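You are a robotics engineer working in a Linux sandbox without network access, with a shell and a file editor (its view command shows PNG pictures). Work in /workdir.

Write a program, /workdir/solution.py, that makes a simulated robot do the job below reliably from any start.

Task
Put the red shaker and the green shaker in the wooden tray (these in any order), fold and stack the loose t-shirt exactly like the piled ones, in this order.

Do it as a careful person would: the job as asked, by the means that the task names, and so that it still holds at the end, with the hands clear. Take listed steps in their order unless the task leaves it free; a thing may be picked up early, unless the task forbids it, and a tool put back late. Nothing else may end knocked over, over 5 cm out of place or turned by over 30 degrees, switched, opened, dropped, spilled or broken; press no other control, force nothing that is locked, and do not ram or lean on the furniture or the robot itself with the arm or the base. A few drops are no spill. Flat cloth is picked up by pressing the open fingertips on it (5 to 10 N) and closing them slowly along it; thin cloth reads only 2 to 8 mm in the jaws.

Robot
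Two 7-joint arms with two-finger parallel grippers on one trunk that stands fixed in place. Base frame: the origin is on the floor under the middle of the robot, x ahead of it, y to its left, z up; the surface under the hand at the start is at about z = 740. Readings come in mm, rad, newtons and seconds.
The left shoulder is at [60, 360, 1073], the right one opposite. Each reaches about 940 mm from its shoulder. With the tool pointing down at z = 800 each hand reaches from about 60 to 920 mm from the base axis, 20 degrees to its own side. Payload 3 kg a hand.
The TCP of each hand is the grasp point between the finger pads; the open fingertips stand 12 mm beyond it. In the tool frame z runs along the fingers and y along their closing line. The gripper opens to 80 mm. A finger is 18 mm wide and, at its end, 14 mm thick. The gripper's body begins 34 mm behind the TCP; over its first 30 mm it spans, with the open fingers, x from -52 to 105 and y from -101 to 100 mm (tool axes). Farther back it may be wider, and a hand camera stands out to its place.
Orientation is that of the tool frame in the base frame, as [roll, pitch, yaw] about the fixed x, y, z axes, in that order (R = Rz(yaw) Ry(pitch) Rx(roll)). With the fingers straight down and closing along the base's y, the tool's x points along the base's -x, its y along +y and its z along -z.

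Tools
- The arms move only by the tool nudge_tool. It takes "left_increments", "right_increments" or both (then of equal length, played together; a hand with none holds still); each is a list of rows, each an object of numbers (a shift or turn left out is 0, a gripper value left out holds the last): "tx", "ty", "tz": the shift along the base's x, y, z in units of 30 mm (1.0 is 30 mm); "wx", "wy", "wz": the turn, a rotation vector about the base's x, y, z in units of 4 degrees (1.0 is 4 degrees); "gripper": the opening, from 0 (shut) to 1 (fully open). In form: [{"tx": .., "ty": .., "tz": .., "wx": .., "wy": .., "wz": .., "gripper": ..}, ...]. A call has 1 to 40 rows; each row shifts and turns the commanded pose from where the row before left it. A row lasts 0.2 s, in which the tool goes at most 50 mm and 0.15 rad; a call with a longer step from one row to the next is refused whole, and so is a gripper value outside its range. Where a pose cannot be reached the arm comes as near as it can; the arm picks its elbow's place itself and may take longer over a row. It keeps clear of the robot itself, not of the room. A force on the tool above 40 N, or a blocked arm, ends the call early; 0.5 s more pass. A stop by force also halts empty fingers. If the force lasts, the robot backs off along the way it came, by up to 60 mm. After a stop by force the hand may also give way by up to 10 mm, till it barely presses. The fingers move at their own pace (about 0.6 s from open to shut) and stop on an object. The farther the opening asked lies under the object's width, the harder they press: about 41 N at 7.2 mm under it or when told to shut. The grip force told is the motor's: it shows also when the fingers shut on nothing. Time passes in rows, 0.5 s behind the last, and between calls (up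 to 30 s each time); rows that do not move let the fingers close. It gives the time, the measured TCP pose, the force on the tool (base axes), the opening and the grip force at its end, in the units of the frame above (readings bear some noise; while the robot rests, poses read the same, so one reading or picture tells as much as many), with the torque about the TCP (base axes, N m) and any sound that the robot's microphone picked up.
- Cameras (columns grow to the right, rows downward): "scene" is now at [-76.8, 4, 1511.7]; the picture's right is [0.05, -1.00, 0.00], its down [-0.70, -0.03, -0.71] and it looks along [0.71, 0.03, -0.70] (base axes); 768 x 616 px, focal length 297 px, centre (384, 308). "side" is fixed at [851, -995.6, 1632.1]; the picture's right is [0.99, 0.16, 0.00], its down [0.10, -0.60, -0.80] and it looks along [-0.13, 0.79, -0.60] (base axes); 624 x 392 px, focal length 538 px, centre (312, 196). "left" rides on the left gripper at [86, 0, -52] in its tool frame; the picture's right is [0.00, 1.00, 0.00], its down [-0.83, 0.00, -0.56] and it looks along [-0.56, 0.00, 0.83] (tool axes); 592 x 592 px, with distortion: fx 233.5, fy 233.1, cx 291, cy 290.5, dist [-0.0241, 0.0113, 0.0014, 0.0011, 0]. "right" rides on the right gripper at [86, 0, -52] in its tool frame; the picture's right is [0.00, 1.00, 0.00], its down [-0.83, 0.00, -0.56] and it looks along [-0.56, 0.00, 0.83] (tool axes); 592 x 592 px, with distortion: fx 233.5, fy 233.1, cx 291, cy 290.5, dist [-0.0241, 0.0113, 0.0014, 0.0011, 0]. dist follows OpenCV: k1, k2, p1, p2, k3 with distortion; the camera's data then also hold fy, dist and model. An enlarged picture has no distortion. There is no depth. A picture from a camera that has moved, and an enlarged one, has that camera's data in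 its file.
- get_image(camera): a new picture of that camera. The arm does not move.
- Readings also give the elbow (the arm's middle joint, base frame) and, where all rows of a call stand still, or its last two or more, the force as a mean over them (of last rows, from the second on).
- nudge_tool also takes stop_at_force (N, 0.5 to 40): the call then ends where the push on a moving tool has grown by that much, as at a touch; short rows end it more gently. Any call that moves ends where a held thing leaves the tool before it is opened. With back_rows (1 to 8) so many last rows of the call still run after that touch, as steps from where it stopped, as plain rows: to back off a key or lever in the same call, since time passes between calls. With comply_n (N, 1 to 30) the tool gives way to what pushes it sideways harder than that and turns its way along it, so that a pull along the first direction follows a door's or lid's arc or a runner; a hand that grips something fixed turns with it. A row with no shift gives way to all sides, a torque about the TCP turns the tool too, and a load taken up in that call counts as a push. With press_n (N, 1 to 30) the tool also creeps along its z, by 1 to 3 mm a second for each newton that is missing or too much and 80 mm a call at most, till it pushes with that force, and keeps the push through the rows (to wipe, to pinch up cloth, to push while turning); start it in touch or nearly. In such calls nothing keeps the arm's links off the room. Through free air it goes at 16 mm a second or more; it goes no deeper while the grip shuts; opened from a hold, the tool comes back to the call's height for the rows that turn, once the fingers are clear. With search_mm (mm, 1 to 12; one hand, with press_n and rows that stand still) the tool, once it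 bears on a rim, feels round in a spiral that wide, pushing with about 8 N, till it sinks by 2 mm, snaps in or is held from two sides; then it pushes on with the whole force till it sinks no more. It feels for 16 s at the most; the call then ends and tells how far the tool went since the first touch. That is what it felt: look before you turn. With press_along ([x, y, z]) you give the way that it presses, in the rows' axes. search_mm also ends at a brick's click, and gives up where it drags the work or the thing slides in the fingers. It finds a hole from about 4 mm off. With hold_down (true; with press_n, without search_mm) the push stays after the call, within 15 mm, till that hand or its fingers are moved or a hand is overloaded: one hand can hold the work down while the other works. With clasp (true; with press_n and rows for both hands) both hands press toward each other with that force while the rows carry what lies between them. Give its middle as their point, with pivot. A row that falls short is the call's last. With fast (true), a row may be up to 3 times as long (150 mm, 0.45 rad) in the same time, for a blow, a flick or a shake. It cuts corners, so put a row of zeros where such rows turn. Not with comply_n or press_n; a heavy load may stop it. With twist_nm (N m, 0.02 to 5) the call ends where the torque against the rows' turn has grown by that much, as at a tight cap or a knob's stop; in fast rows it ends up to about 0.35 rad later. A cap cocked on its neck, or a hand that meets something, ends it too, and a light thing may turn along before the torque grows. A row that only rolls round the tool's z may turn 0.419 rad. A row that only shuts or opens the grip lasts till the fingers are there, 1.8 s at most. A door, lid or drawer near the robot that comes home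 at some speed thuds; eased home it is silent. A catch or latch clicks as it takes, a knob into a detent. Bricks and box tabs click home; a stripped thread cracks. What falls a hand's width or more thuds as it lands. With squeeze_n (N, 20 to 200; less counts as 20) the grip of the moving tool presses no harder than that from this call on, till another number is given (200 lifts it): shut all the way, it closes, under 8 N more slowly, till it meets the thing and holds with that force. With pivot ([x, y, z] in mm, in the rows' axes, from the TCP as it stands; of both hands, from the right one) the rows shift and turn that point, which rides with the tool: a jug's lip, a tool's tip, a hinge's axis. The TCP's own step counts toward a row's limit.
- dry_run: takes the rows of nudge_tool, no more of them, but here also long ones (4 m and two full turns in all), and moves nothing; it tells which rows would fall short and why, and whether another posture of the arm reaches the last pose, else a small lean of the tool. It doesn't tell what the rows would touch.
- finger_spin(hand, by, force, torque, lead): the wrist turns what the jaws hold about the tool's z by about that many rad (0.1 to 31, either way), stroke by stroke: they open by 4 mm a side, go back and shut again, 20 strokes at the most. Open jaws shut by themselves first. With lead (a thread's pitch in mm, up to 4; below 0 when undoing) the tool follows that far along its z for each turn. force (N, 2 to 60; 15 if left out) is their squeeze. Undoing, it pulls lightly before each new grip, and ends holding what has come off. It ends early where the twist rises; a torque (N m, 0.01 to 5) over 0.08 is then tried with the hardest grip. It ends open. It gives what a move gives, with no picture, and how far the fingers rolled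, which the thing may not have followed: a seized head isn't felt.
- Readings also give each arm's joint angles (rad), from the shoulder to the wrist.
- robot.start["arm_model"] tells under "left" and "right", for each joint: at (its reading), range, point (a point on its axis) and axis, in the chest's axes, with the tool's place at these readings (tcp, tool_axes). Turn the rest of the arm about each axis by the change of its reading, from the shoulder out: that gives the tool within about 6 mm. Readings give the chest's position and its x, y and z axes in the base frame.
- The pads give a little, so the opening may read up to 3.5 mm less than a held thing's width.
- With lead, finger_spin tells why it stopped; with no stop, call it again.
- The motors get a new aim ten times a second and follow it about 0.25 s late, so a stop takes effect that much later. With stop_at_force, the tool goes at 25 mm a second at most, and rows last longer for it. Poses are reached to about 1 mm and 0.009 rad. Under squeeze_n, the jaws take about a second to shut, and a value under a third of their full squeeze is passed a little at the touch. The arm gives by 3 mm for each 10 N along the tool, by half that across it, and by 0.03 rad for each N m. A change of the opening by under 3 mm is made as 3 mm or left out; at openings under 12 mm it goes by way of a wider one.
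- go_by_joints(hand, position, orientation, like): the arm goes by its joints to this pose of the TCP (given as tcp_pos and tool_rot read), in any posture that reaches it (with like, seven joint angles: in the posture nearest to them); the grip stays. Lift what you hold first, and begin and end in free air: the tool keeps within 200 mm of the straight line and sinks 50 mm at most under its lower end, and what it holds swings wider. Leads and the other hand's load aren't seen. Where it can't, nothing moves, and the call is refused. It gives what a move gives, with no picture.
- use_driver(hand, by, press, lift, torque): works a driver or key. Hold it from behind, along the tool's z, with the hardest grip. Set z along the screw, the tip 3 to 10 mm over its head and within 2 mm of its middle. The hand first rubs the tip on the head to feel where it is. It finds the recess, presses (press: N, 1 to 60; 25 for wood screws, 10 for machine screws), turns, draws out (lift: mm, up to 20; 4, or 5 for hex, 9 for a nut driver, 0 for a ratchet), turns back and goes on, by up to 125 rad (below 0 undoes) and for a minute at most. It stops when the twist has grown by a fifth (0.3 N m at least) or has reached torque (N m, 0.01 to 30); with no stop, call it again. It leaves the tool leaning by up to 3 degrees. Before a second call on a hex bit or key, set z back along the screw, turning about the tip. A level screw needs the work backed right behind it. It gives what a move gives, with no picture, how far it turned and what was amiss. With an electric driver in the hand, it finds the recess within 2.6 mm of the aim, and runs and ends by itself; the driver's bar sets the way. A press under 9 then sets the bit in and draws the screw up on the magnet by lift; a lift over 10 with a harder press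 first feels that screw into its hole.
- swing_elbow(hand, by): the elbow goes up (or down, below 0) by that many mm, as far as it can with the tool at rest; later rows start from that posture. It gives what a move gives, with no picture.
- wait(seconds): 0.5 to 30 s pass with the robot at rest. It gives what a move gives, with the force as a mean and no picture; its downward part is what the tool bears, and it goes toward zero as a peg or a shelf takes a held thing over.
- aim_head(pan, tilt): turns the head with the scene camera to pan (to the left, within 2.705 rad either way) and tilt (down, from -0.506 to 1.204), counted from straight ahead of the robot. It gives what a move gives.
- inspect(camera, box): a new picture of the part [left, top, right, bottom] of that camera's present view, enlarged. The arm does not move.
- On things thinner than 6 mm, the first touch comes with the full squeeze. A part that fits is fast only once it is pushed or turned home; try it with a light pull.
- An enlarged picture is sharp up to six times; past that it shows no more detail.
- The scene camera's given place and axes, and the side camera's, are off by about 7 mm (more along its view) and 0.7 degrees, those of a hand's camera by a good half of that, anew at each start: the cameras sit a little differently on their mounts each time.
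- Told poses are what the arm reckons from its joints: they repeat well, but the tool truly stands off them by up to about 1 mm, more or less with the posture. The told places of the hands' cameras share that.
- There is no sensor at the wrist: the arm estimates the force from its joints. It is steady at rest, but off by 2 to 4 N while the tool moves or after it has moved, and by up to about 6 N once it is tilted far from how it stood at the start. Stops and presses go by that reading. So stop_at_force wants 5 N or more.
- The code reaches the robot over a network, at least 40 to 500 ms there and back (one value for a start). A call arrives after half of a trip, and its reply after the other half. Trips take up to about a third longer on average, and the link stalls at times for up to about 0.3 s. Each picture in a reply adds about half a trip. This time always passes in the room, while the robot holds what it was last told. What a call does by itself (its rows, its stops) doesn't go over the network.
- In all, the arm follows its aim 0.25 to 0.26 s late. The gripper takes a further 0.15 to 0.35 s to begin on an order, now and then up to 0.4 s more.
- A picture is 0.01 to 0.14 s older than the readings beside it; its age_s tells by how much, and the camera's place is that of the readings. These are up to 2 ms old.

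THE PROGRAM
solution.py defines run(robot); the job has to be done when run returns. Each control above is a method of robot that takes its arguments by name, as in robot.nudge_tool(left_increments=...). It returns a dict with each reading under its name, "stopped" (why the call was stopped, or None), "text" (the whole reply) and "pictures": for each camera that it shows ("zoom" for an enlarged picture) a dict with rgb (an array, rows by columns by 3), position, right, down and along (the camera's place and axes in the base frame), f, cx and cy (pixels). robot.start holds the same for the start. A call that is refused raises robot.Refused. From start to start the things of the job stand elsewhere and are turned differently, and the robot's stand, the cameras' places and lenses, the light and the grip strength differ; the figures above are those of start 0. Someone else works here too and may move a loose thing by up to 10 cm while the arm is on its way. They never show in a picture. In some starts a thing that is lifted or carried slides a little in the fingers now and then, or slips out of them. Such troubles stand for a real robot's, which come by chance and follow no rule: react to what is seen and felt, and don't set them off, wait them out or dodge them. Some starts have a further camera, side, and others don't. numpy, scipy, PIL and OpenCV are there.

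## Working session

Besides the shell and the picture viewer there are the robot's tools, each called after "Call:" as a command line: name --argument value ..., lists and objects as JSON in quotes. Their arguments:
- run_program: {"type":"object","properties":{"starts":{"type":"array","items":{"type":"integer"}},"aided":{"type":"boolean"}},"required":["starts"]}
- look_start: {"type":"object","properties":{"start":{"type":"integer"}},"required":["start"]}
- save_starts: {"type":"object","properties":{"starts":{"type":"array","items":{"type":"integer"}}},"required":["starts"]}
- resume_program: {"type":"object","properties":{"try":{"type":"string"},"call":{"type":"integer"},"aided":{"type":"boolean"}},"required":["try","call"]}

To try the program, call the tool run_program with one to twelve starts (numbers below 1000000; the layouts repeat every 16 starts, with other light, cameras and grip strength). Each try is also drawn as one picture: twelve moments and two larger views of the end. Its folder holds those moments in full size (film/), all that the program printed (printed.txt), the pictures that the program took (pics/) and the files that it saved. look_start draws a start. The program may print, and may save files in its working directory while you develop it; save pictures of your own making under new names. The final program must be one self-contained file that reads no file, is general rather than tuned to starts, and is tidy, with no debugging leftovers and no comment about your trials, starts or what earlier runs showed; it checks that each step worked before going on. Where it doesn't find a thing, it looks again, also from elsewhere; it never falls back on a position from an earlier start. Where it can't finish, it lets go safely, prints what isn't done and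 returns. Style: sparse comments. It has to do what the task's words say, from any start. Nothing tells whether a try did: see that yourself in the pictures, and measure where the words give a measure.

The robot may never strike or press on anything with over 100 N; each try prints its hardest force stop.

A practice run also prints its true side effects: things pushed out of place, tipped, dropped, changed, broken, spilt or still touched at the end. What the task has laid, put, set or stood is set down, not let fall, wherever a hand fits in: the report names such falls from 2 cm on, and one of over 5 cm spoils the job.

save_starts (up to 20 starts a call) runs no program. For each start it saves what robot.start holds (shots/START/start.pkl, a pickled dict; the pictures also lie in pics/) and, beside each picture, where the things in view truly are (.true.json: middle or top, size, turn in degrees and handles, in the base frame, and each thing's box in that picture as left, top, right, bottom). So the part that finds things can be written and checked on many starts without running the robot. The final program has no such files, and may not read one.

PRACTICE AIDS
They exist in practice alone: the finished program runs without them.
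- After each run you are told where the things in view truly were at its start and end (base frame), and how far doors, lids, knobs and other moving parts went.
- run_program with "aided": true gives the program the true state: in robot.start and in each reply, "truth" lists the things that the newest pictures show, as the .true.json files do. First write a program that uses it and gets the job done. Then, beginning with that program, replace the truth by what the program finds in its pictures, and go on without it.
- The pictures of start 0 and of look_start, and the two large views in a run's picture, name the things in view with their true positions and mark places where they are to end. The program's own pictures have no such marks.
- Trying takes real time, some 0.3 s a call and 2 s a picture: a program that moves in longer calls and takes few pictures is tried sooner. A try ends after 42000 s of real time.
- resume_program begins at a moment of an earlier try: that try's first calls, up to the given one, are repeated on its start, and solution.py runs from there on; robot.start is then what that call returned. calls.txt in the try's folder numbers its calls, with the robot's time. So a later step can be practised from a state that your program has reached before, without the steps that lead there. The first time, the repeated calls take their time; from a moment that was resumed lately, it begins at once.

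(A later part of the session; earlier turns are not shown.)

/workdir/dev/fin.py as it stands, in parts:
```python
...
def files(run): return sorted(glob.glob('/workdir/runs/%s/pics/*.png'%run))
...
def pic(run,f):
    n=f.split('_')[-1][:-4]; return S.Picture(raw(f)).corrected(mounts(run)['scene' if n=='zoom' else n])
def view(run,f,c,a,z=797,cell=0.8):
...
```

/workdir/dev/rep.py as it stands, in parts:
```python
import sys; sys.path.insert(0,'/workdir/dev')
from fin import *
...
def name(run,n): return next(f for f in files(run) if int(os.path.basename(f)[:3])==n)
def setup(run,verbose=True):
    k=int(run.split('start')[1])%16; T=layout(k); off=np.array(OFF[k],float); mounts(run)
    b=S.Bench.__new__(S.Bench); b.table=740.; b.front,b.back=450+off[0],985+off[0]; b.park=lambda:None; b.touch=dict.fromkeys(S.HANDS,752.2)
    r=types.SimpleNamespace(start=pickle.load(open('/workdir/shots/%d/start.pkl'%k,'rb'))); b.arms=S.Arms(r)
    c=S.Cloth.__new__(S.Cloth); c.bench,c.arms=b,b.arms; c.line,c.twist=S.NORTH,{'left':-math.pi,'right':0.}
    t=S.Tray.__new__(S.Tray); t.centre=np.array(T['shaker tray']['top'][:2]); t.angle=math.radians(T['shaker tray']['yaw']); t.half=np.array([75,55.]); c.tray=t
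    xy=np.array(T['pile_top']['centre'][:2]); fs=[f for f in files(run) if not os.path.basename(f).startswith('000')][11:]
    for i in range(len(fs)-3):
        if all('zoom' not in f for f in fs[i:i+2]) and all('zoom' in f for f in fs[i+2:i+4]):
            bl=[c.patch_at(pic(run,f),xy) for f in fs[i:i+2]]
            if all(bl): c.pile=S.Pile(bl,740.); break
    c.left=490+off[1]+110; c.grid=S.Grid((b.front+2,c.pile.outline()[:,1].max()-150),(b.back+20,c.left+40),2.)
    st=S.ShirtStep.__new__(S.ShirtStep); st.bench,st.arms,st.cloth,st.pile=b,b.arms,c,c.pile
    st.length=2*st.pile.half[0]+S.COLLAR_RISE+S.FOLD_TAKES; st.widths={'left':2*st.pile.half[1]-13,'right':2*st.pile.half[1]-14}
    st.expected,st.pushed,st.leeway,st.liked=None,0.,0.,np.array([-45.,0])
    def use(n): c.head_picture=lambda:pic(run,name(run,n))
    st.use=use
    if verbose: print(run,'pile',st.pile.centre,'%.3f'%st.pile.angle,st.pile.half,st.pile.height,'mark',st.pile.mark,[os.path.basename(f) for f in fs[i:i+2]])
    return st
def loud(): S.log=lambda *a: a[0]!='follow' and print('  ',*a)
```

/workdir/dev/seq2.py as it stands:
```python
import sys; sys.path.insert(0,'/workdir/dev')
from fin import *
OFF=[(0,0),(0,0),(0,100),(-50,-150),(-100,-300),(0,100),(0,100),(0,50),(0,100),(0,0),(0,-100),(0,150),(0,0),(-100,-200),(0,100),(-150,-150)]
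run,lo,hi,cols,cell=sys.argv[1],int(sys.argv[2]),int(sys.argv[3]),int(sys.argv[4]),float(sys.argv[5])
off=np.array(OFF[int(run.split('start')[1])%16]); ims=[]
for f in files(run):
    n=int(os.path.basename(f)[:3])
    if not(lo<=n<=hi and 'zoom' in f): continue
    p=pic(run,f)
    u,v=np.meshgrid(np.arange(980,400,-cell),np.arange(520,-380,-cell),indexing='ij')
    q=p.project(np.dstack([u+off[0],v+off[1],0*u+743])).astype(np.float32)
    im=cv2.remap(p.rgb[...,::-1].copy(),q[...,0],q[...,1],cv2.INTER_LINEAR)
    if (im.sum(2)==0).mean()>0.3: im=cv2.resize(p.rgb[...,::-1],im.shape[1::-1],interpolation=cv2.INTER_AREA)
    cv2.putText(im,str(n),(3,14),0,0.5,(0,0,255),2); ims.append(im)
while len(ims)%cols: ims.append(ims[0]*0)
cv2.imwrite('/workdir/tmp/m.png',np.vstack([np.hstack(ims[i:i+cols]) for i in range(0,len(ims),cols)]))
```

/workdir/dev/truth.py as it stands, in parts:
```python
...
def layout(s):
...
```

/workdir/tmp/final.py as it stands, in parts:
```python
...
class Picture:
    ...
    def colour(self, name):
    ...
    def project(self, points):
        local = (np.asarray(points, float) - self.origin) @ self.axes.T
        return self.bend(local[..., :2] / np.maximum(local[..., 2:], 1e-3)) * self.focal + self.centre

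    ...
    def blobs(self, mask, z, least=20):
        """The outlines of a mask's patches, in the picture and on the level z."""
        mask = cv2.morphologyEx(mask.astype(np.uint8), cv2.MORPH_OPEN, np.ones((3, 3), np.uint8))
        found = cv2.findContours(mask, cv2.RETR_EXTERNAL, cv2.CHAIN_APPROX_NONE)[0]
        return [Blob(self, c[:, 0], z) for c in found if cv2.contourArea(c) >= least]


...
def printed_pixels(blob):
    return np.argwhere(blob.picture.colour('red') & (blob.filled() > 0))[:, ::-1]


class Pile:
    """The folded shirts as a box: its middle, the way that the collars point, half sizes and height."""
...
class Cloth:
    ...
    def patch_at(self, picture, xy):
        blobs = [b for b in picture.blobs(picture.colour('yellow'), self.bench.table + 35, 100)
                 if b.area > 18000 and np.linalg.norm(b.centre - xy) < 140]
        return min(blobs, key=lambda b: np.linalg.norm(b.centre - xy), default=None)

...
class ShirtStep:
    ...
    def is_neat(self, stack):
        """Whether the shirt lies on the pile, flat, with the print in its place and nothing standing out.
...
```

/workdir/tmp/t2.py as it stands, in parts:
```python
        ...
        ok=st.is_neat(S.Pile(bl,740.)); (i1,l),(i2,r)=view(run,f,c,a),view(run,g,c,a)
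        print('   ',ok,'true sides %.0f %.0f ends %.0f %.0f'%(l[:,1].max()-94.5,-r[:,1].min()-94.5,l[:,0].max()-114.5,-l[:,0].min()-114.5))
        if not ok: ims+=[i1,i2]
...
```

Call:
run_program --starts '[116,112,113,114,115,120,132,125,123,127,121,118]'

```text
start 116: the program ran to its end; ended at 423 s after 177 calls; force stops 0; side effects: none; picture: runs/022_start116/film.png
truly, at the start (base frame, mm): red shaker middle [440.0, -247.0, 760.0], turned 49.0 degrees; shaker tray top [828.0, -458.0, 745.0], turned -97.0 degrees; green shaker middle [636.0, -346.0, 760.0], turned 76.0 degrees; yellow t-shirt middle [580.0, -176.0, 766.0], its own corners (two of the hem, then the upper outer ends) [[599.0, -180.0, 741.0], [555.0, -129.0, 741.0], [527.0, -98.0, 745.0], [659.0, -236.0, 741.0]], the middle of its top edge [558.0, -63.0, 741.0], 24% lying open; folded yellow t-shirt middle [506.0, -555.0, 771.0], turned -89.0 degrees; folded yellow t-shirt middle [516.0, -551.0, 750.0], turned -92.0 degrees; tension nut middle [499.0, 299.0, 818.0], turned -90.0 degrees; pickup ring middle [525.0, -735.0, 744.0], turned -90.0 degrees; gold pickup middle [660.0, -735.0, 752.0], turned -90.0 degrees
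truly, at the end (base frame, mm): red shaker middle [822.0, -433.0, 764.0], turned 72.0 degrees; shaker tray top [828.0, -458.0, 745.0], turned -97.0 degrees; green shaker middle [843.0, -479.0, 764.0], turned 79.0 degrees; yellow t-shirt middle [488.0, -562.0, 796.0], its own corners (two of the hem, then the upper outer ends) [[585.0, -538.0, 788.0], [575.0, -603.0, 786.0], [529.0, -569.0, 793.0], [532.0, -611.0, 807.0]], the middle of its top edge [592.0, -582.0, 783.0], 27% lying open; folded yellow t-shirt middle [492.0, -558.0, 771.0], turned -101.0 degrees; scrap tray middle [474.0, 585.0, 755.0], turned -90.0 degrees; folded yellow t-shirt middle [500.0, -564.0, 750.0], turned -101.0 degrees; drum hoop middle [560.0, 385.0, 806.0], turned -90.0 degrees; mesh head middle [549.0, 385.0, 800.0], turned -90.0 degrees; pickup ring middle [525.0, -735.0, 744.0], turned -90.0 degrees
truly, parts that move: second window handle turns from 0 (shut) to 90 (open) degrees: 0 at the start, 0 to 0 on the way, 0 at the end

start 112: the program ran to its end; ended at 393 s after 164 calls; force stops 0; side effects: none; picture: runs/022_start112/film.png
truly, at the start (base frame, mm): red shaker middle [539.0, -12.0, 760.0], turned 141.0 degrees; shaker tray top [905.0, -132.0, 745.0], turned -62.0 degrees; green shaker middle [770.0, -20.0, 760.0], turned 61.0 degrees; yellow t-shirt middle [730.0, 176.0, 766.0], its own corners (two of the hem, then the upper outer ends) [[747.0, 167.0, 741.0], [721.0, 229.0, 741.0], [704.0, 268.0, 745.0], [786.0, 95.0, 741.0]], the middle of its top edge [745.0, 290.0, 741.0], 24% lying open; folded yellow t-shirt middle [599.0, -230.0, 771.0], turned -94.0 degrees; folded yellow t-shirt middle [609.0, -231.0, 750.0], turned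 -97.0 degrees; pickup ring middle [625.0, -435.0, 744.0], turned -90.0 degrees; gold pickup middle [760.0, -435.0, 752.0], turned -90.0 degrees; wooden tray middle [905.0, -132.0, 757.0], turned -62.0 degrees
truly, at the end (base frame, mm): red shaker middle [895.0, -166.0, 764.0], turned -83.0 degrees; shaker tray top [903.0, -133.0, 745.0], turned -64.0 degrees; green shaker middle [919.0, -118.0, 764.0], turned -94.0 degrees; yellow t-shirt middle [592.0, -230.0, 794.0], its own corners (two of the hem, then the upper outer ends) [[689.0, -193.0, 790.0], [692.0, -278.0, 788.0], [639.0, -248.0, 790.0], [638.0, -282.0, 800.0]], the middle of its top edge [702.0, -242.0, 783.0], 28% lying open; tension nut middle [599.0, 599.0, 818.0], turned -90.0 degrees
truly, parts that move: second window handle turns from 0 (shut) to 90 (open) degrees: 0 at the start, 0 to 0 on the way, 0 at the end

start 113: the program ran to its end; ended at 224 s after 100 calls; force stops 0; side effects: none; picture: runs/022_start113/film.png
truly, at the start (base frame, mm): red shaker middle [569.0, 73.0, 760.0], turned 99.0 degrees; shaker tray top [903.0, -240.0, 745.0], turned -122.0 degrees; green shaker middle [706.0, -42.0, 760.0], turned 140.0 degrees; yellow t-shirt middle [653.0, 183.0, 766.0], its own corners (two of the hem, then the upper outer ends) [[668.0, 172.0, 741.0], [650.0, 236.0, 741.0], [638.0, 277.0, 745.0], [699.0, 95.0, 741.0]], the middle of its top edge [681.0, 294.0, 741.0], 24% lying open; folded yellow t-shirt middle [606.0, -208.0, 771.0], turned -94.0 degrees; folded yellow t-shirt middle [616.0, -209.0, 750.0], turned -96.0 degrees; pickup ring middle [625.0, -435.0, 744.0], turned -90.0 degrees; gold pickup middle [760.0, -435.0, 752.0], turned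 -90.0 degrees; wooden tray middle [903.0, -240.0, 757.0], turned -122.0 degrees; tension nut middle [599.0, 599.0, 818.0], turned -90.0 degrees
truly, at the end (base frame, mm): red shaker middle [901.0, -258.0, 764.0], turned -60.0 degrees; shaker tray top [903.0, -240.0, 745.0], turned -122.0 degrees; green shaker middle [927.0, -215.0, 764.0], turned 109.0 degrees; yellow t-shirt middle [653.0, 183.0, 766.0], its own corners (two of the hem, then the upper outer ends) [[668.0, 172.0, 741.0], [650.0, 236.0, 741.0], [638.0, 277.0, 745.0], [699.0, 95.0, 741.0]], the middle of its top edge [681.0, 294.0, 741.0], 24% lying open; tension nut middle [599.0, 599.0, 818.0], turned -90.0 degrees
Stopped: the pile was not found
Not done: the t-shirt is not folded and stacked.

start 114: the program ran to its end; ended at 816 s after 300 calls; force stops 0; side effects: none; picture: runs/022_start114/film.png
truly, at the start (base frame, mm): red shaker middle [563.0, 45.0, 760.0], turned -14.0 degrees; shaker tray top [855.0, -145.0, 745.0], turned -122.0 degrees; green shaker middle [844.0, 221.0, 760.0], turned 94.0 degrees; yellow t-shirt middle [656.0, 279.0, 766.0], its own corners (two of the hem, then the upper outer ends) [[674.0, 275.0, 741.0], [631.0, 326.0, 741.0], [604.0, 358.0, 745.0], [733.0, 217.0, 741.0]], the middle of its top edge [637.0, 392.0, 741.0], 24% lying open; folded yellow t-shirt middle [600.0, -149.0, 771.0], turned -90.0 degrees; folded yellow t-shirt middle [610.0, -146.0, 750.0], turned -93.0 degrees; pickup ring middle [625.0, -335.0, 744.0], turned -90.0 degrees; gold pickup middle [760.0, -335.0, 752.0], turned -90.0 degrees; wooden tray middle [855.0, -145.0, 757.0], turned -122.0 degrees; tension nut middle [599.0, 699.0, 818.0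], turned -90.0 degrees; pickup ring middle [625.0, -420.0, 744.0], turned -90.0 degrees
truly, at the end (base frame, mm): red shaker middle [870.0, -114.0, 764.0], turned 92.0 degrees; shaker tray top [855.0, -145.0, 745.0], turned -122.0 degrees; green shaker middle [838.0, -171.0, 764.0], turned 154.0 degrees; yellow t-shirt middle [597.0, -153.0, 793.0], its own corners (two of the hem, then the upper outer ends) [[696.0, -111.0, 790.0], [684.0, -189.0, 791.0], [678.0, -133.0, 791.0], [644.0, -196.0, 796.0]], the middle of its top edge [707.0, -157.0, 783.0], 29% lying open; tension nut middle [599.0, 699.0, 818.0], turned -90.0 degrees

start 115: the program ran to its end; ended at 328 s after 147 calls; force stops 0; side effects: none; picture: runs/022_start115/film.png
truly, at the start (base frame, mm): red shaker middle [497.0, -142.0, 760.0], turned 154.0 degrees; shaker tray top [827.0, -291.0, 745.0], turned -76.0 degrees; green shaker middle [594.0, -185.0, 760.0], turned 96.0 degrees; yellow t-shirt middle [594.0, -24.0, 766.0], its own corners (two of the hem, then the upper outer ends) [[611.0, -33.0, 741.0], [582.0, 28.0, 741.0], [563.0, 65.0, 745.0], [653.0, -103.0, 741.0]], the middle of its top edge [603.0, 90.0, 741.0], 24% lying open; folded yellow t-shirt middle [546.0, -404.0, 771.0], turned -89.0 degrees; folded yellow t-shirt middle [556.0, -400.0, 750.0], turned -91.0 degrees; pickup ring middle [575.0, -585.0, 744.0], turned -90.0 degrees; gold pickup middle [710.0, -585.0, 752.0], turned -90.0 degrees; pickup ring middle [575.0, -670.0, 744.0], turned -90.0 degrees; black pickup middle [710.0, -670.0, 752.0], turned -90.0 degrees; wooden tray middle [827.0, -291.0, 757.0], turned -76.0 degrees; tension nut middle [549.0, 449.0, 818.0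], turned -90.0 degrees
truly, at the end (base frame, mm): red shaker middle [802.0, -286.0, 764.0], turned -114.0 degrees; shaker tray top [827.0, -291.0, 745.0], turned -76.0 degrees; green shaker middle [851.0, -315.0, 764.0], turned -57.0 degrees; yellow t-shirt middle [538.0, -405.0, 797.0], its own corners (two of the hem, then the upper outer ends) [[624.0, -380.0, 789.0], [635.0, -445.0, 788.0], [571.0, -414.0, 797.0], [589.0, -450.0, 808.0]], the middle of its top edge [648.0, -399.0, 783.0], 27% lying open; tension nut middle [549.0, 449.0, 818.0], turned -90.0 degrees; drum hoop middle [610.0, 535.0, 806.0], turned -90.0 degrees; mesh head middle [599.0, 535.0, 800.0], turned -90.0 degrees; scrap tray middle [524.0, 735.0, 755.0], turned -90.0 degrees; pickup ring middle [575.0, -585.0, 744.0], turned -90.0 degrees
truly, parts that move: second window handle turns from 0 (shut) to 90 (open) degrees: 0 at the start, 0 to 0 on the way, 0 at the end

start 120: the program ran to its end; ended at 360 s after 148 calls; force stops 0; side effects: none; picture: runs/022_start120/film.png
truly, at the start (base frame, mm): red shaker middle [591.0, 67.0, 760.0], turned 32.0 degrees; shaker tray top [904.0, -156.0, 745.0], turned -82.0 degrees; green shaker middle [727.0, 45.0, 760.0], turned 9.0 degrees; yellow t-shirt middle [709.0, 271.0, 766.0], its own corners (two of the hem, then the upper outer ends) [[726.0, 265.0, 741.0], [691.0, 322.0, 741.0], [668.0, 357.0, 745.0], [776.0, 199.0, 741.0]], the middle of its top edge [705.0, 386.0, 741.0], 24% lying open; folded yellow t-shirt middle [593.0, -138.0, 771.0], turned -87.0 degrees; folded yellow t-shirt middle [604.0, -132.0, 750.0], turned -90.0 degrees; pickup ring middle [625.0, -335.0, 744.0], turned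 -90.0 degrees; gold pickup middle [760.0, -335.0, 752.0], turned -90.0 degrees; wooden tray middle [904.0, -156.0, 757.0], turned -82.0 degrees; pickup ring middle [625.0, -420.0, 744.0], turned -90.0 degrees; black pickup middle [760.0, -420.0, 752.0], turned -90.0 degrees
truly, at the end (base frame, mm): red shaker middle [902.0, -168.0, 764.0], turned 94.0 degrees; shaker tray top [905.0, -156.0, 745.0], turned -82.0 degrees; green shaker middle [922.0, -121.0, 764.0], turned 77.0 degrees; yellow t-shirt middle [592.0, -144.0, 796.0], its own corners (two of the hem, then the upper outer ends) [[675.0, -106.0, 791.0], [691.0, -204.0, 790.0], [643.0, -126.0, 792.0], [642.0, -178.0, 811.0]], the middle of its top edge [703.0, -138.0, 783.0], 28% lying open; tension nut middle [599.0, 698.0, 818.0], turned -90.0 degrees

start 132: the program ran to its end; ended at 402 s after 177 calls; force stops 0; side effects: none; picture: runs/022_start132/film.png
truly, at the start (base frame, mm): red shaker middle [440.0, -247.0, 760.0], turned 49.0 degrees; shaker tray top [828.0, -458.0, 745.0], turned -97.0 degrees; green shaker middle [636.0, -346.0, 760.0], turned 76.0 degrees; yellow t-shirt middle [580.0, -176.0, 766.0], its own corners (two of the hem, then the upper outer ends) [[599.0, -180.0, 741.0], [555.0, -129.0, 741.0], [527.0, -98.0, 745.0], [659.0, -236.0, 741.0]], the middle of its top edge [558.0, -63.0, 741.0], 24% lying open; tension nut middle [499.0, 299.0, 818.0], turned -90.0 degrees; folded yellow t-shirt middle [506.0, -555.0, 771.0], turned -89.0 degrees; folded yellow t-shirt middle [516.0, -551.0, 750.0], turned -92.0 degrees; drum hoop middle [560.0, 385.0, 806.0], turned -90.0 degrees; mesh head middle [549.0, 385.0, 800.0], turned -90.0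 degrees
truly, at the end (base frame, mm): red shaker middle [822.0, -436.0, 764.0], turned 82.0 degrees; shaker tray top [828.0, -458.0, 745.0], turned -97.0 degrees; green shaker middle [836.0, -482.0, 764.0], turned -78.0 degrees; yellow t-shirt middle [489.0, -549.0, 795.0], its own corners (two of the hem, then the upper outer ends) [[588.0, -511.0, 789.0], [575.0, -632.0, 787.0], [538.0, -559.0, 788.0], [545.0, -588.0, 799.0]], the middle of its top edge [595.0, -565.0, 783.0], 28% lying open; folded yellow t-shirt middle [495.0, -547.0, 771.0], turned -98.0 degrees; scrap tray middle [474.0, 585.0, 755.0], turned -90.0 degrees; folded yellow t-shirt middle [502.0, -552.0, 750.0], turned -98.0 degrees; drum hoop middle [560.0, 385.0, 806.0], turned -90.0 degrees; mesh head middle [549.0, 385.0, 800.0], turned -90.0 degrees; pickup ring middle [525.0, -735.0, 744.0], turned -90.0 degrees
truly, parts that move: second window handle turns from 0 (shut) to 90 (open) degrees: 0 at the start, 0 to 0 on the way, 0 at the end

start 125: the program ran to its end; ended at 426 s after 180 calls; force stops 0; side effects: none; picture: runs/022_start125/film.png
truly, at the start (base frame, mm): red shaker middle [475.0, -177.0, 760.0], turned 157.0 degrees; shaker tray top [761.0, -417.0, 745.0], turned -113.0 degrees; green shaker middle [648.0, -272.0, 760.0], turned -179.0 degrees; yellow t-shirt middle [596.0, -41.0, 766.0], its own corners (two of the hem, then the upper outer ends) [[612.0, -49.0, 741.0], [585.0, 12.0, 741.0], [567.0, 50.0, 745.0], [654.0, -120.0, 741.0]], the middle of its top edge [607.0, 74.0, 741.0], 24% lying open; folded yellow t-shirt middle [499.0, -447.0, 771.0], turned -94.0 degrees; folded yellow t-shirt middle [509.0, -448.0,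 750.0], turned -97.0 degrees; pickup ring middle [525.0, -635.0, 744.0], turned -90.0 degrees; tension nut middle [499.0, 399.0, 818.0], turned -90.0 degrees
truly, at the end (base frame, mm): red shaker middle [734.0, -434.0, 764.0], turned -116.0 degrees; shaker tray top [761.0, -417.0, 745.0], turned -113.0 degrees; green shaker middle [781.0, -394.0, 764.0], turned 89.0 degrees; yellow t-shirt middle [492.0, -421.0, 797.0], its own corners (two of the hem, then the upper outer ends) [[579.0, -407.0, 785.0], [576.0, -460.0, 787.0], [533.0, -458.0, 800.0], [546.0, -474.0, 812.0]], the middle of its top edge [601.0, -418.0, 783.0], 26% lying open; tension nut middle [499.0, 399.0, 818.0], turned -90.0 degrees; drum hoop middle [560.0, 485.0, 806.0], turned -90.0 degrees; mesh head middle [549.0, 485.0, 800.0], turned -90.0 degrees; scrap tray middle [474.0, 685.0, 755.0], turned -90.0 degrees; folded yellow t-shirt middle [498.0, -424.0, 771.0], turned -93.0 degrees; pickup ring middle [525.0, -635.0, 744.0], turned -90.0 degrees; pickup ring middle [525.0, -720.0, 744.0], turned -90.0 degrees; folded yellow t-shirt middle [508.0, -426.0, 750.0], turned -95.0 degrees
truly, parts that move: second window handle turns from 0 (shut) to 90 (open) degrees: 0 at the start, 0 to 0 on the way, 0 at the end

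start 123: the program ran to its end; ended at 2141 s after 726 calls; force stops 0; side effects: none; picture: runs/022_start123/film.png
truly, at the start (base frame, mm): red shaker middle [626.0, 65.0, 760.0], turned 14.0 degrees; shaker tray top [872.0, -105.0, 745.0], turned -80.0 degrees; green shaker middle [570.0, 212.0, 760.0], turned 118.0 degrees; yellow t-shirt middle [762.0, 241.0, 766.0], its own corners (two of the hem, then the upper outer ends) [[778.0, 232.0, 741.0], [754.0, 294.0, 741.0], [737.0, 333.0, 745.0], [815.0, 158.0, 741.0]], the middle of its top edge [779.0, 355.0, 741.0], 24% lying open; folded yellow t-shirt middle [599.0, -105.0, 771.0], turned -85.0 degrees; folded yellow t-shirt middle [611.0, -97.0, 750.0], turned -87.0 degrees; pickup ring middle [625.0, -285.0, 744.0], turned -90.0 degrees; pickup ring middle [625.0, -370.0, 744.0], turned -90.0 degrees; gold pickup middle [760.0, -285.0, 752.0], turned -90.0 degrees
truly, at the end (base frame, mm): red shaker middle [890.0, -78.0, 764.0], turned 82.0 degrees; shaker tray top [872.0, -105.0, 745.0], turned -80.0 degrees; green shaker middle [865.0, -118.0, 764.0], turned 96.0 degrees; yellow t-shirt middle [679.0, 285.0, 746.0], its own corners (two of the hem, then the upper outer ends) [[479.0, 126.0, 742.0], [465.0, 437.0, 752.0], [770.0, 531.0, 753.0], [774.0, 43.0, 749.0]], the middle of its top edge [694.0, 283.0, 746.0], 73% lying open; tension nut middle [599.0, 749.0, 818.0], turned -90.0 degrees
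Stopped: the t-shirt could not be folded neatly
Not done: the t-shirt is not folded and stacked.

start 127: the program ran to its end; ended at 352 s after 149 calls; force stops 0; side effects: none; picture: runs/022_start127/film.png
truly, at the start (base frame, mm): red shaker middle [491.0, -185.0, 760.0], turned -65.0 degrees; shaker tray top [801.0, -275.0, 745.0], turned -95.0 degrees; green shaker middle [412.0, -153.0, 760.0], turned 4.0 degrees; yellow t-shirt middle [540.0, 32.0, 766.0], its own corners (two of the hem, then the upper outer ends) [[558.0, 26.0, 741.0], [521.0, 82.0, 741.0], [497.0, 116.0, 745.0], [610.0, -38.0, 741.0]], the middle of its top edge [533.0, 146.0, 741.0], 24% lying open; folded yellow t-shirt middle [451.0, -403.0, 771.0], turned -84.0 degrees; folded yellow t-shirt middle [463.0, -394.0, 750.0], turned -87.0 degrees; pickup ring middle [475.0, -585.0, 744.0], turned -90.0 degrees; gold pickup middle [610.0, -585.0, 752.0], turned -90.0 degrees; pickup ring middle [475.0, -670.0, 744.0], turned -90.0 degrees; black pickup middle [610.0, -670.0, 752.0], turned -90.0 degrees; wooden tray middle [801.0, -275.0, 757.0], turned -95.0 degrees
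truly, at the end (base frame, mm): red shaker middle [805.0, -256.0, 764.0], turned -72.0 degrees; shaker tray top [799.0, -275.0, 745.0], turned -96.0 degrees; green shaker middle [779.0, -297.0, 764.0], turned -60.0 degrees; yellow t-shirt middle [447.0, -403.0, 795.0], its own corners (two of the hem, then the upper outer ends) [[532.0, -358.0, 789.0], [555.0, -463.0, 786.0], [501.0, -411.0, 787.0], [506.0, -434.0, 801.0]], the middle of its top edge [561.0, -389.0, 783.0], 28% lying open; tension nut middle [449.0, 449.0, 818.0], turned -90.0 degrees; drum hoop middle [510.0, 535.0, 806.0], turned -90.0 degrees; mesh head middle [499.0, 535.0, 800.0], turned -90.0 degrees; pickup ring middle [475.0, -585.0, 744.0], turned -90.0 degrees; scrap tray middle [424.0, 735.0, 755.0], turned -90.0 degrees; pickup ring middle [475.0, -670.0, 744.0], turned -90.0 degrees; folded yellow t-shirt middle [451.0, -403.0, 771.0], turned -84.0 degrees; folded yellow t-shirt middle [463.0, -394.0, 750.0], turned -87.0 degrees
truly, parts that move: second window handle turns from 0 (shut) to 90 (open) degrees: 0 at the start, 0 to 0 on the way, 0 at the end

start 121: the program ran to its end; ended at 379 s after 153 calls; force stops 0; side effects: none; picture: runs/022_start121/film.png
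truly, at the start (base frame, mm): red shaker middle [636.0, -18.0, 760.0], turned 80.0 degrees; shaker tray top [948.0, -215.0, 745.0], turned -89.0 degrees; green shaker middle [563.0, 34.0, 760.0], turned 107.0 degrees; yellow t-shirt middle [699.0, 143.0, 766.0], its own corners (two of the hem, then the upper outer ends) [[714.0, 131.0, 741.0], [699.0, 196.0, 741.0], [689.0, 237.0, 745.0], [740.0, 53.0, 741.0]], the middle of its top edge [733.0, 253.0, 741.0], 23% lying open; folded yellow t-shirt middle [595.0, -228.0, 771.0], turned -85.0 degrees; folded yellow t-shirt middle [607.0, -221.0, 750.0], turned -88.0 degrees; pickup ring middle [625.0, -435.0, 744.0], turned -90.0 degrees; tension nut middle [599.0, 599.0, 818.0], turned -90.0 degrees
truly, at the end (base frame, mm): red shaker middle [920.0, -163.0, 764.0], turned -105.0 degrees; shaker tray top [940.0, -213.0, 745.0], turned -87.0 degrees; green shaker middle [934.0, -233.0, 764.0], turned 117.0 degrees; yellow t-shirt middle [591.0, -231.0, 794.0], its own corners (two of the hem, then the upper outer ends) [[676.0, -178.0, 789.0], [690.0, -252.0, 786.0], [645.0, -222.0, 788.0], [642.0, -284.0, 800.0]], the middle of its top edge [702.0, -211.0, 783.0], 27% lying open; tension nut middle [599.0, 599.0, 818.0], turned -90.0 degrees
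truly, parts that move: second window handle turns from 0 (shut) to 90 (open) degrees: 0 at the start, 0 to 0 on the way, 0 at the end

start 118: the program ran to its end; ended at 2613 s after 861 calls; force stops 0; side effects: none; picture: runs/022_start118/film.png
truly, at the start (base frame, mm): red shaker middle [771.0, 69.0, 760.0], turned 60.0 degrees; shaker tray top [897.0, -80.0, 745.0], turned -123.0 degrees; green shaker middle [571.0, 43.0, 760.0], turned 69.0 degrees; yellow t-shirt middle [722.0, 197.0, 766.0], its own corners (two of the hem, then the upper outer ends) [[740.0, 191.0, 741.0], [706.0, 248.0, 741.0], [684.0, 284.0, 745.0], [788.0, 124.0, 741.0]], the middle of its top edge [722.0, 312.0, 741.0], 24% lying open; folded yellow t-shirt middle [599.0, -158.0, 771.0], turned -85.0 degrees; folded yellow t-shirt middle [611.0, -151.0, 750.0], turned -88.0 degrees; pickup ring middle [625.0, -335.0, 744.0], turned -90.0 degrees; gold pickup middle [760.0, -335.0, 752.0], turned -90.0 degrees; wooden tray middle [897.0, -80.0, 757.0], turned -123.0 degrees; pickup ring middle [625.0, -420.0, 744.0], turned -90.0 degrees; black pickup middle [760.0, -420.0, 752.0], turned -90.0 degrees; tension nut middle [599.0, 699.0, 818.0], turned -90.0 degrees
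truly, at the end (base frame, mm): red shaker middle [922.0, -104.0, 764.0], turned 128.0 degrees; shaker tray top [900.0, -81.0, 745.0], turned -123.0 degrees; green shaker middle [871.0, -95.0, 764.0], turned 120.0 degrees; yellow t-shirt middle [630.0, 219.0, 745.0], its own corners (two of the hem, then the upper outer ends) [[436.0, 413.0, 742.0], [749.0, 457.0, 742.0], [790.0, 119.0, 743.0], [469.0, 124.0, 741.0]], the middle of its top edge [663.0, 26.0, 743.0], 91% lying open; tension nut middle [599.0, 699.0, 818.0], turned -90.0 degrees
truly, parts that move: second window handle turns from 0 (shut) to 90 (open) degrees: 0 at the start, 0 to 0 on the way, 0 at the end
Stopped: the t-shirt could not be folded neatly
Not done: the t-shirt is not folded and stacked.
```

```bash
cd /workdir; md5sum solution.py tmp/final_022.py; ls runs/022_start113/pics | grep png | tr '\n' ' '; python dev/seq2.py 022_start123 85 999 9 4.4; cp tmp/m.png tmp/m1.png; python dev/seq2.py 022_start118 80 999 9 4.4; cp tmp/m.png tmp/m2.png
```

```text
3cac068e1f4faea499b41ce77ef4c011  solution.py
3cac068e1f4faea499b41ce77ef4c011  tmp/final_022.py
000_left.png 000_right.png 000_scene.png 000_side.png 002_zoom.png 005_scene.png 006_zoom.png 008_left.png 010_right.png 012_left.png 013_right.png 016_left.png 017_right.png 019_left.png 021_right.png 033_zoom.png 036_right.png 039_right.png 045_right.png 048_right.png 059_zoom.png 062_right.png 064_right.png 071_right.png 073_right.png 083_zoom.png 087_right.png 092_right.png 094_zoom.png 098_right.png 103_right.png 105_zoom.png 109_right.png 114_right.png 116_zoom.png 120_right.png 125_right.png 127_zoom.png 
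```

View /workdir/tmp/m1.png

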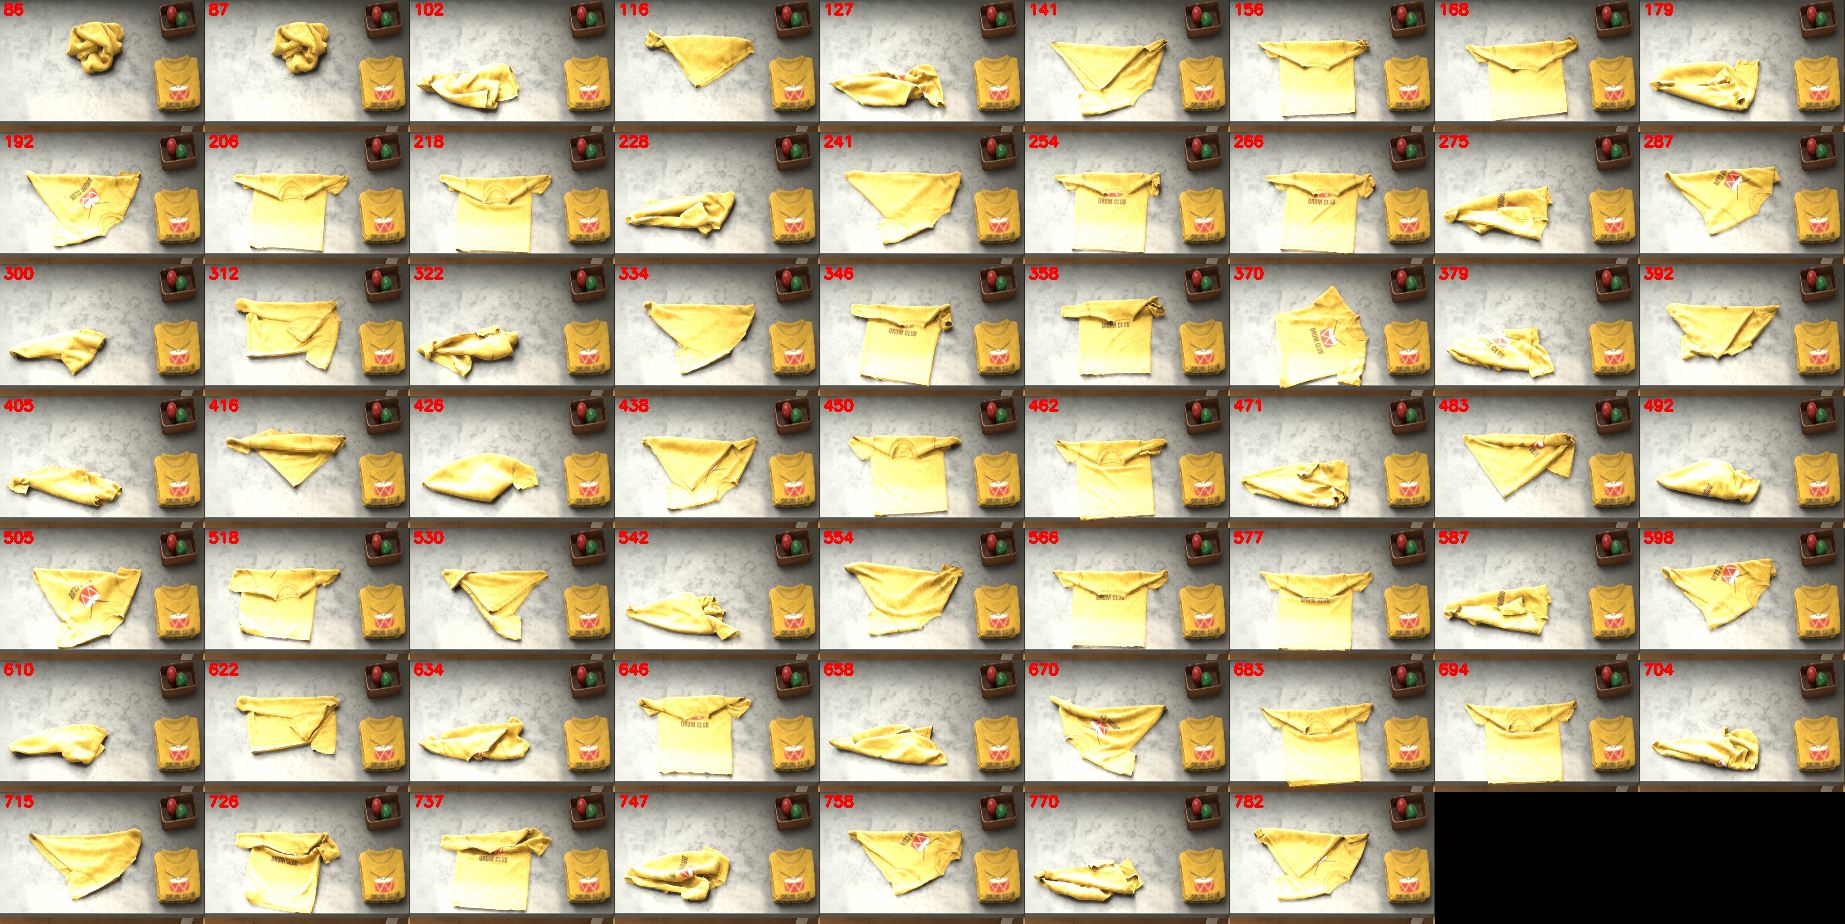

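View /workdir/tmp/m2.png

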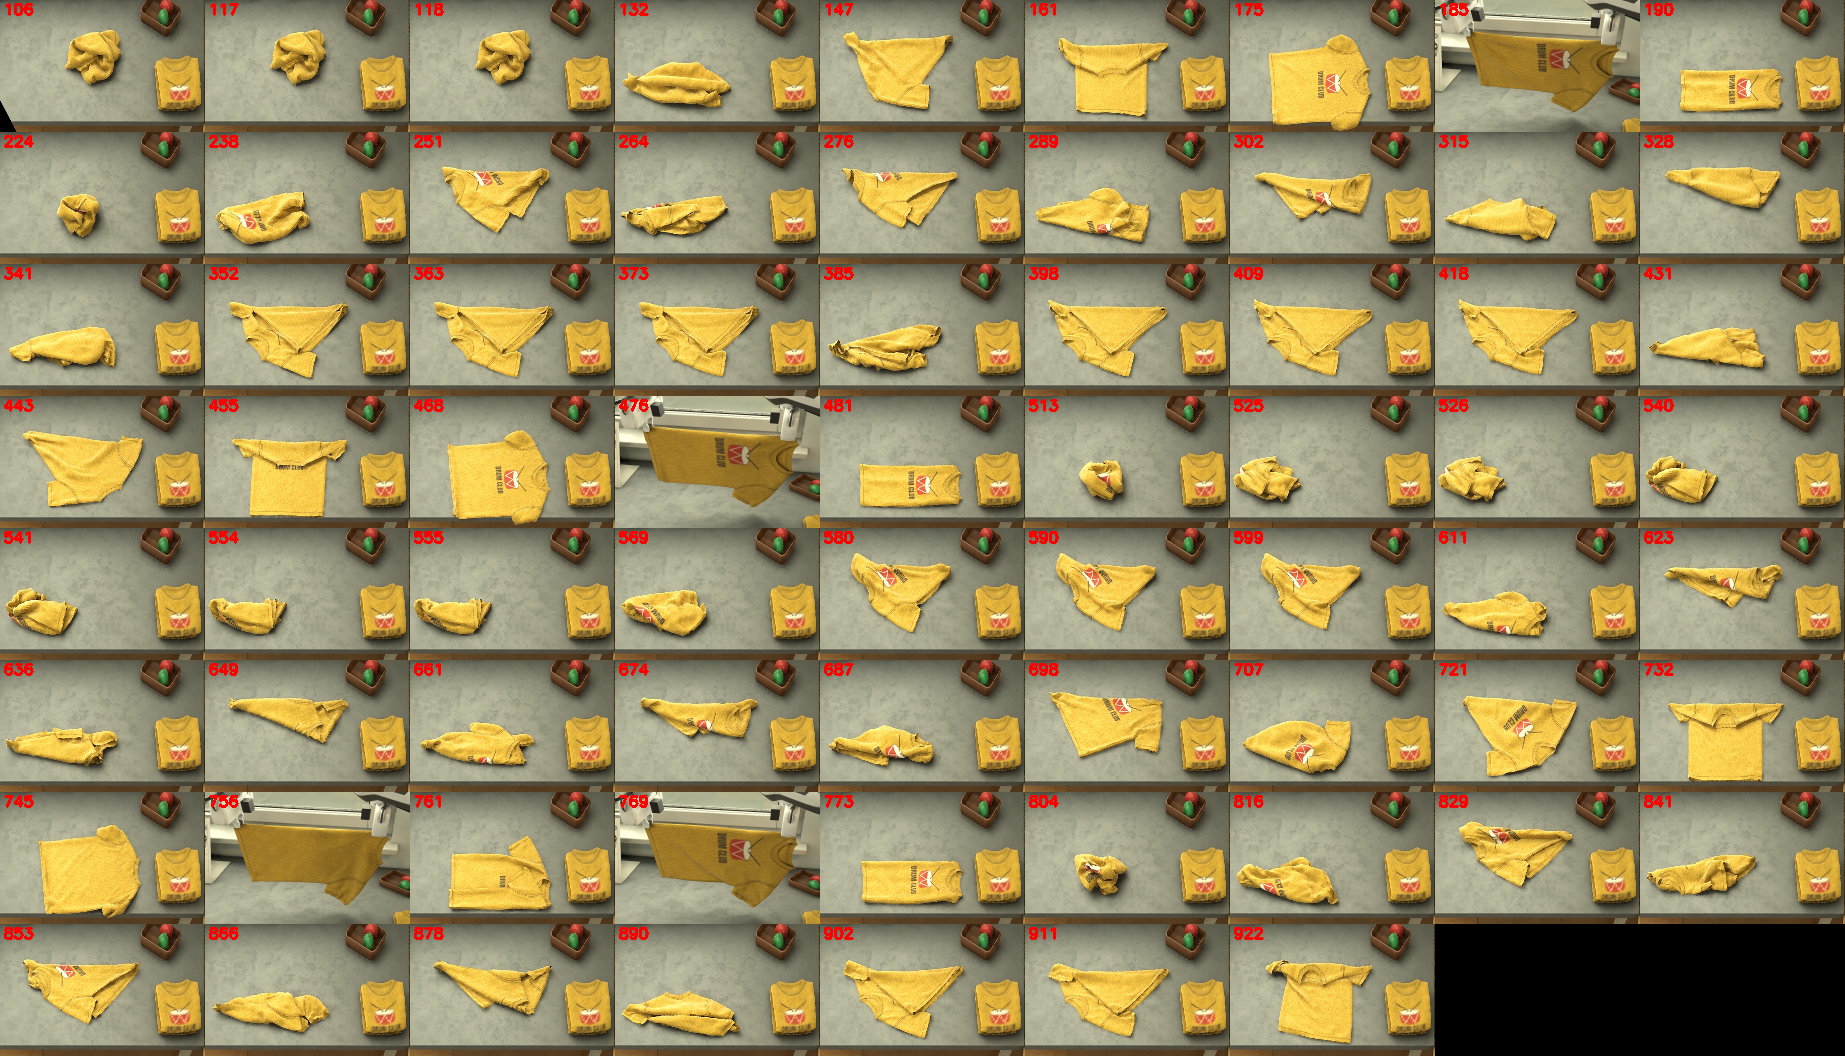

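```bash
cd /workdir; cat > tmp/t8.py <<'E'
import sys; sys.path.insert(0,'/workdir/dev')
from rep import *
np.set_printoptions(precision=2,suppress=True,linewidth=200)
ims=[]
run='022_start113'
for n in (87,92,98,103,114):
    p=pic(run,name(run,n)); im=p.rgb[...,::-1].copy(); m=(im//4); m[p.colour('yellow')]=(0,220,220); m[p.colour('red')]=(0,0,255)
    ims.append(np.vstack([cv2.resize(i,(370,370),interpolation=cv2.INTER_AREA) for i in (im,m)]))
    for b in p.blobs(p.colour('yellow'),775,100):
        if b.area>15000: print(n,'blob',b.centre.round(),round(b.area),'print px',len(S.printed_pixels(b)))
cv2.imwrite('tmp/m1.png',np.hstack(ims))
run='022_start118'; st=setup(run); ims=[]
T=layout(118%16)['pile_top']; c,a=np.array(T['centre'][:2]),math.radians(T['yaw']+90)
fs=[f for f in files(run) if int(os.path.basename(f)[:3])>140]; loud()
for f,g in zip(fs,fs[1:]):
    if 'zoom' in f or 'zoom' in g or int(os.path.basename(g)[:3])-int(os.path.basename(f)[:3])>6: continue
    bl=[st.cloth.patch_at(pic(run,x),st.pile.centre) for x in (f,g)]
    if not all(bl): print('no patch',f); continue
    ok=st.is_neat(S.Pile(bl,740.)); (i1,l),(i2,r)=view(run,f,c,a,cell=1.0),view(run,g,c,a,cell=1.0)
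    print('   ',ok,'true sides %.0f %.0f ends %.0f %.0f'%(l[:,1].max()-94.5,-r[:,1].min()-94.5,l[:,0].max()-114.5,-l[:,0].min()-114.5)); ims+=[i1,i2]
cv2.imwrite('tmp/m2.png',np.hstack(ims))
run='022_start123'; ims=[]
for n in (156,206):
    p=pic(run,name(run,n)); im=p.rgb[...,::-1].copy(); m=(im//4); m[p.colour('yellow')]=(0,220,220); ims+=[im,m]
    for x in (560,520,490,470):
        print(n,x,[tuple(p.rgb[tuple(p.project([x,y,742]).astype(int)[::-1])].tolist()) for y in (150,250,350,420,500,560)])
cv2.imwrite('tmp/m3.png',cv2.resize(np.hstack(ims),None,fx=0.6,fy=0.6,interpolation=cv2.INTER_AREA))
E
python tmp/t8.py; python - <<'E'
import cv2,numpy as np
ims=[cv2.imread('/workdir/tmp/m%d.png'%k) for k in (1,2,3)]; W=max(i.shape[1] for i in ims)
cv2.imwrite('/workdir/tmp/m.png',np.vstack([np.pad(i,((0,0),(0,W-i.shape[1]),(0,0))) for i in ims]))
E
```

```text
87 blob [ 605. -204.] 35613 print px 115
87 blob [649. 176.] 27359 print px 0
92 blob [ 606. -209.] 34324 print px 20
92 blob [652. 161.] 25307 print px 0
98 blob [ 606. -210.] 34286 print px 38
103 blob [ 605. -209.] 34292 print px 19
103 blob [651. 158.] 25035 print px 0
114 blob [ 606. -209.] 34220 print px 9
114 blob [651. 159.] 25358 print px 0
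022_start118 pile [ 596.03 -157.78] 0.083 [100.12  90.35] 33.0 mark [-56.39   0.75] ['109_left.png', '114_right.png']
   stack [ 8.68 -1.65] 0.00 height 33.0 mark [11.4  -2.25] sides [16.84  9.69] ends [15.58  6.22]
    False true sides 13 6 ends 6 -8
   stack [7.64 3.46] -0.02 height 32.0 mark [11.12 -2.79] sides [20.1  22.08] ends [14.66  9.33]
    False true sides 16 18 ends 5 -4
   stack [ 4.03 -3.26] 0.01 height 31.0 mark [11.07  6.99] sides [11.52 26.63] ends [15.48  8.4 ]
    False true sides 8 22 ends 6 -6
156 560 [(253, 253, 183), (255, 255, 197), (253, 252, 217), (255, 254, 239), (255, 255, 250), (255, 255, 247)]
156 520 [(255, 255, 230), (255, 255, 218), (255, 255, 243), (254, 254, 234), (255, 255, 252), (255, 254, 245)]
156 490 [(255, 255, 220), (255, 255, 232), (251, 251, 196), (255, 255, 226), (255, 255, 252), (247, 248, 238)]
156 470 [(235, 229, 215), (201, 196, 184), (172, 163, 149), (167, 135, 74), (252, 253, 246), (237, 236, 226)]
206 560 [(239, 214, 121), (255, 255, 204), (255, 255, 236), (255, 255, 240), (255, 255, 247), (253, 255, 246)]
206 520 [(209, 169, 88), (254, 255, 222), (255, 255, 240), (255, 255, 240), (255, 255, 250), (252, 253, 242)]
206 490 [(230, 207, 172), (255, 255, 227), (254, 255, 203), (254, 255, 238), (255, 255, 249), (246, 246, 236)]
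206 470 [(220, 211, 193), (255, 254, 228), (167, 146, 111), (229, 185, 92), (255, 255, 248), (237, 235, 228)]
```

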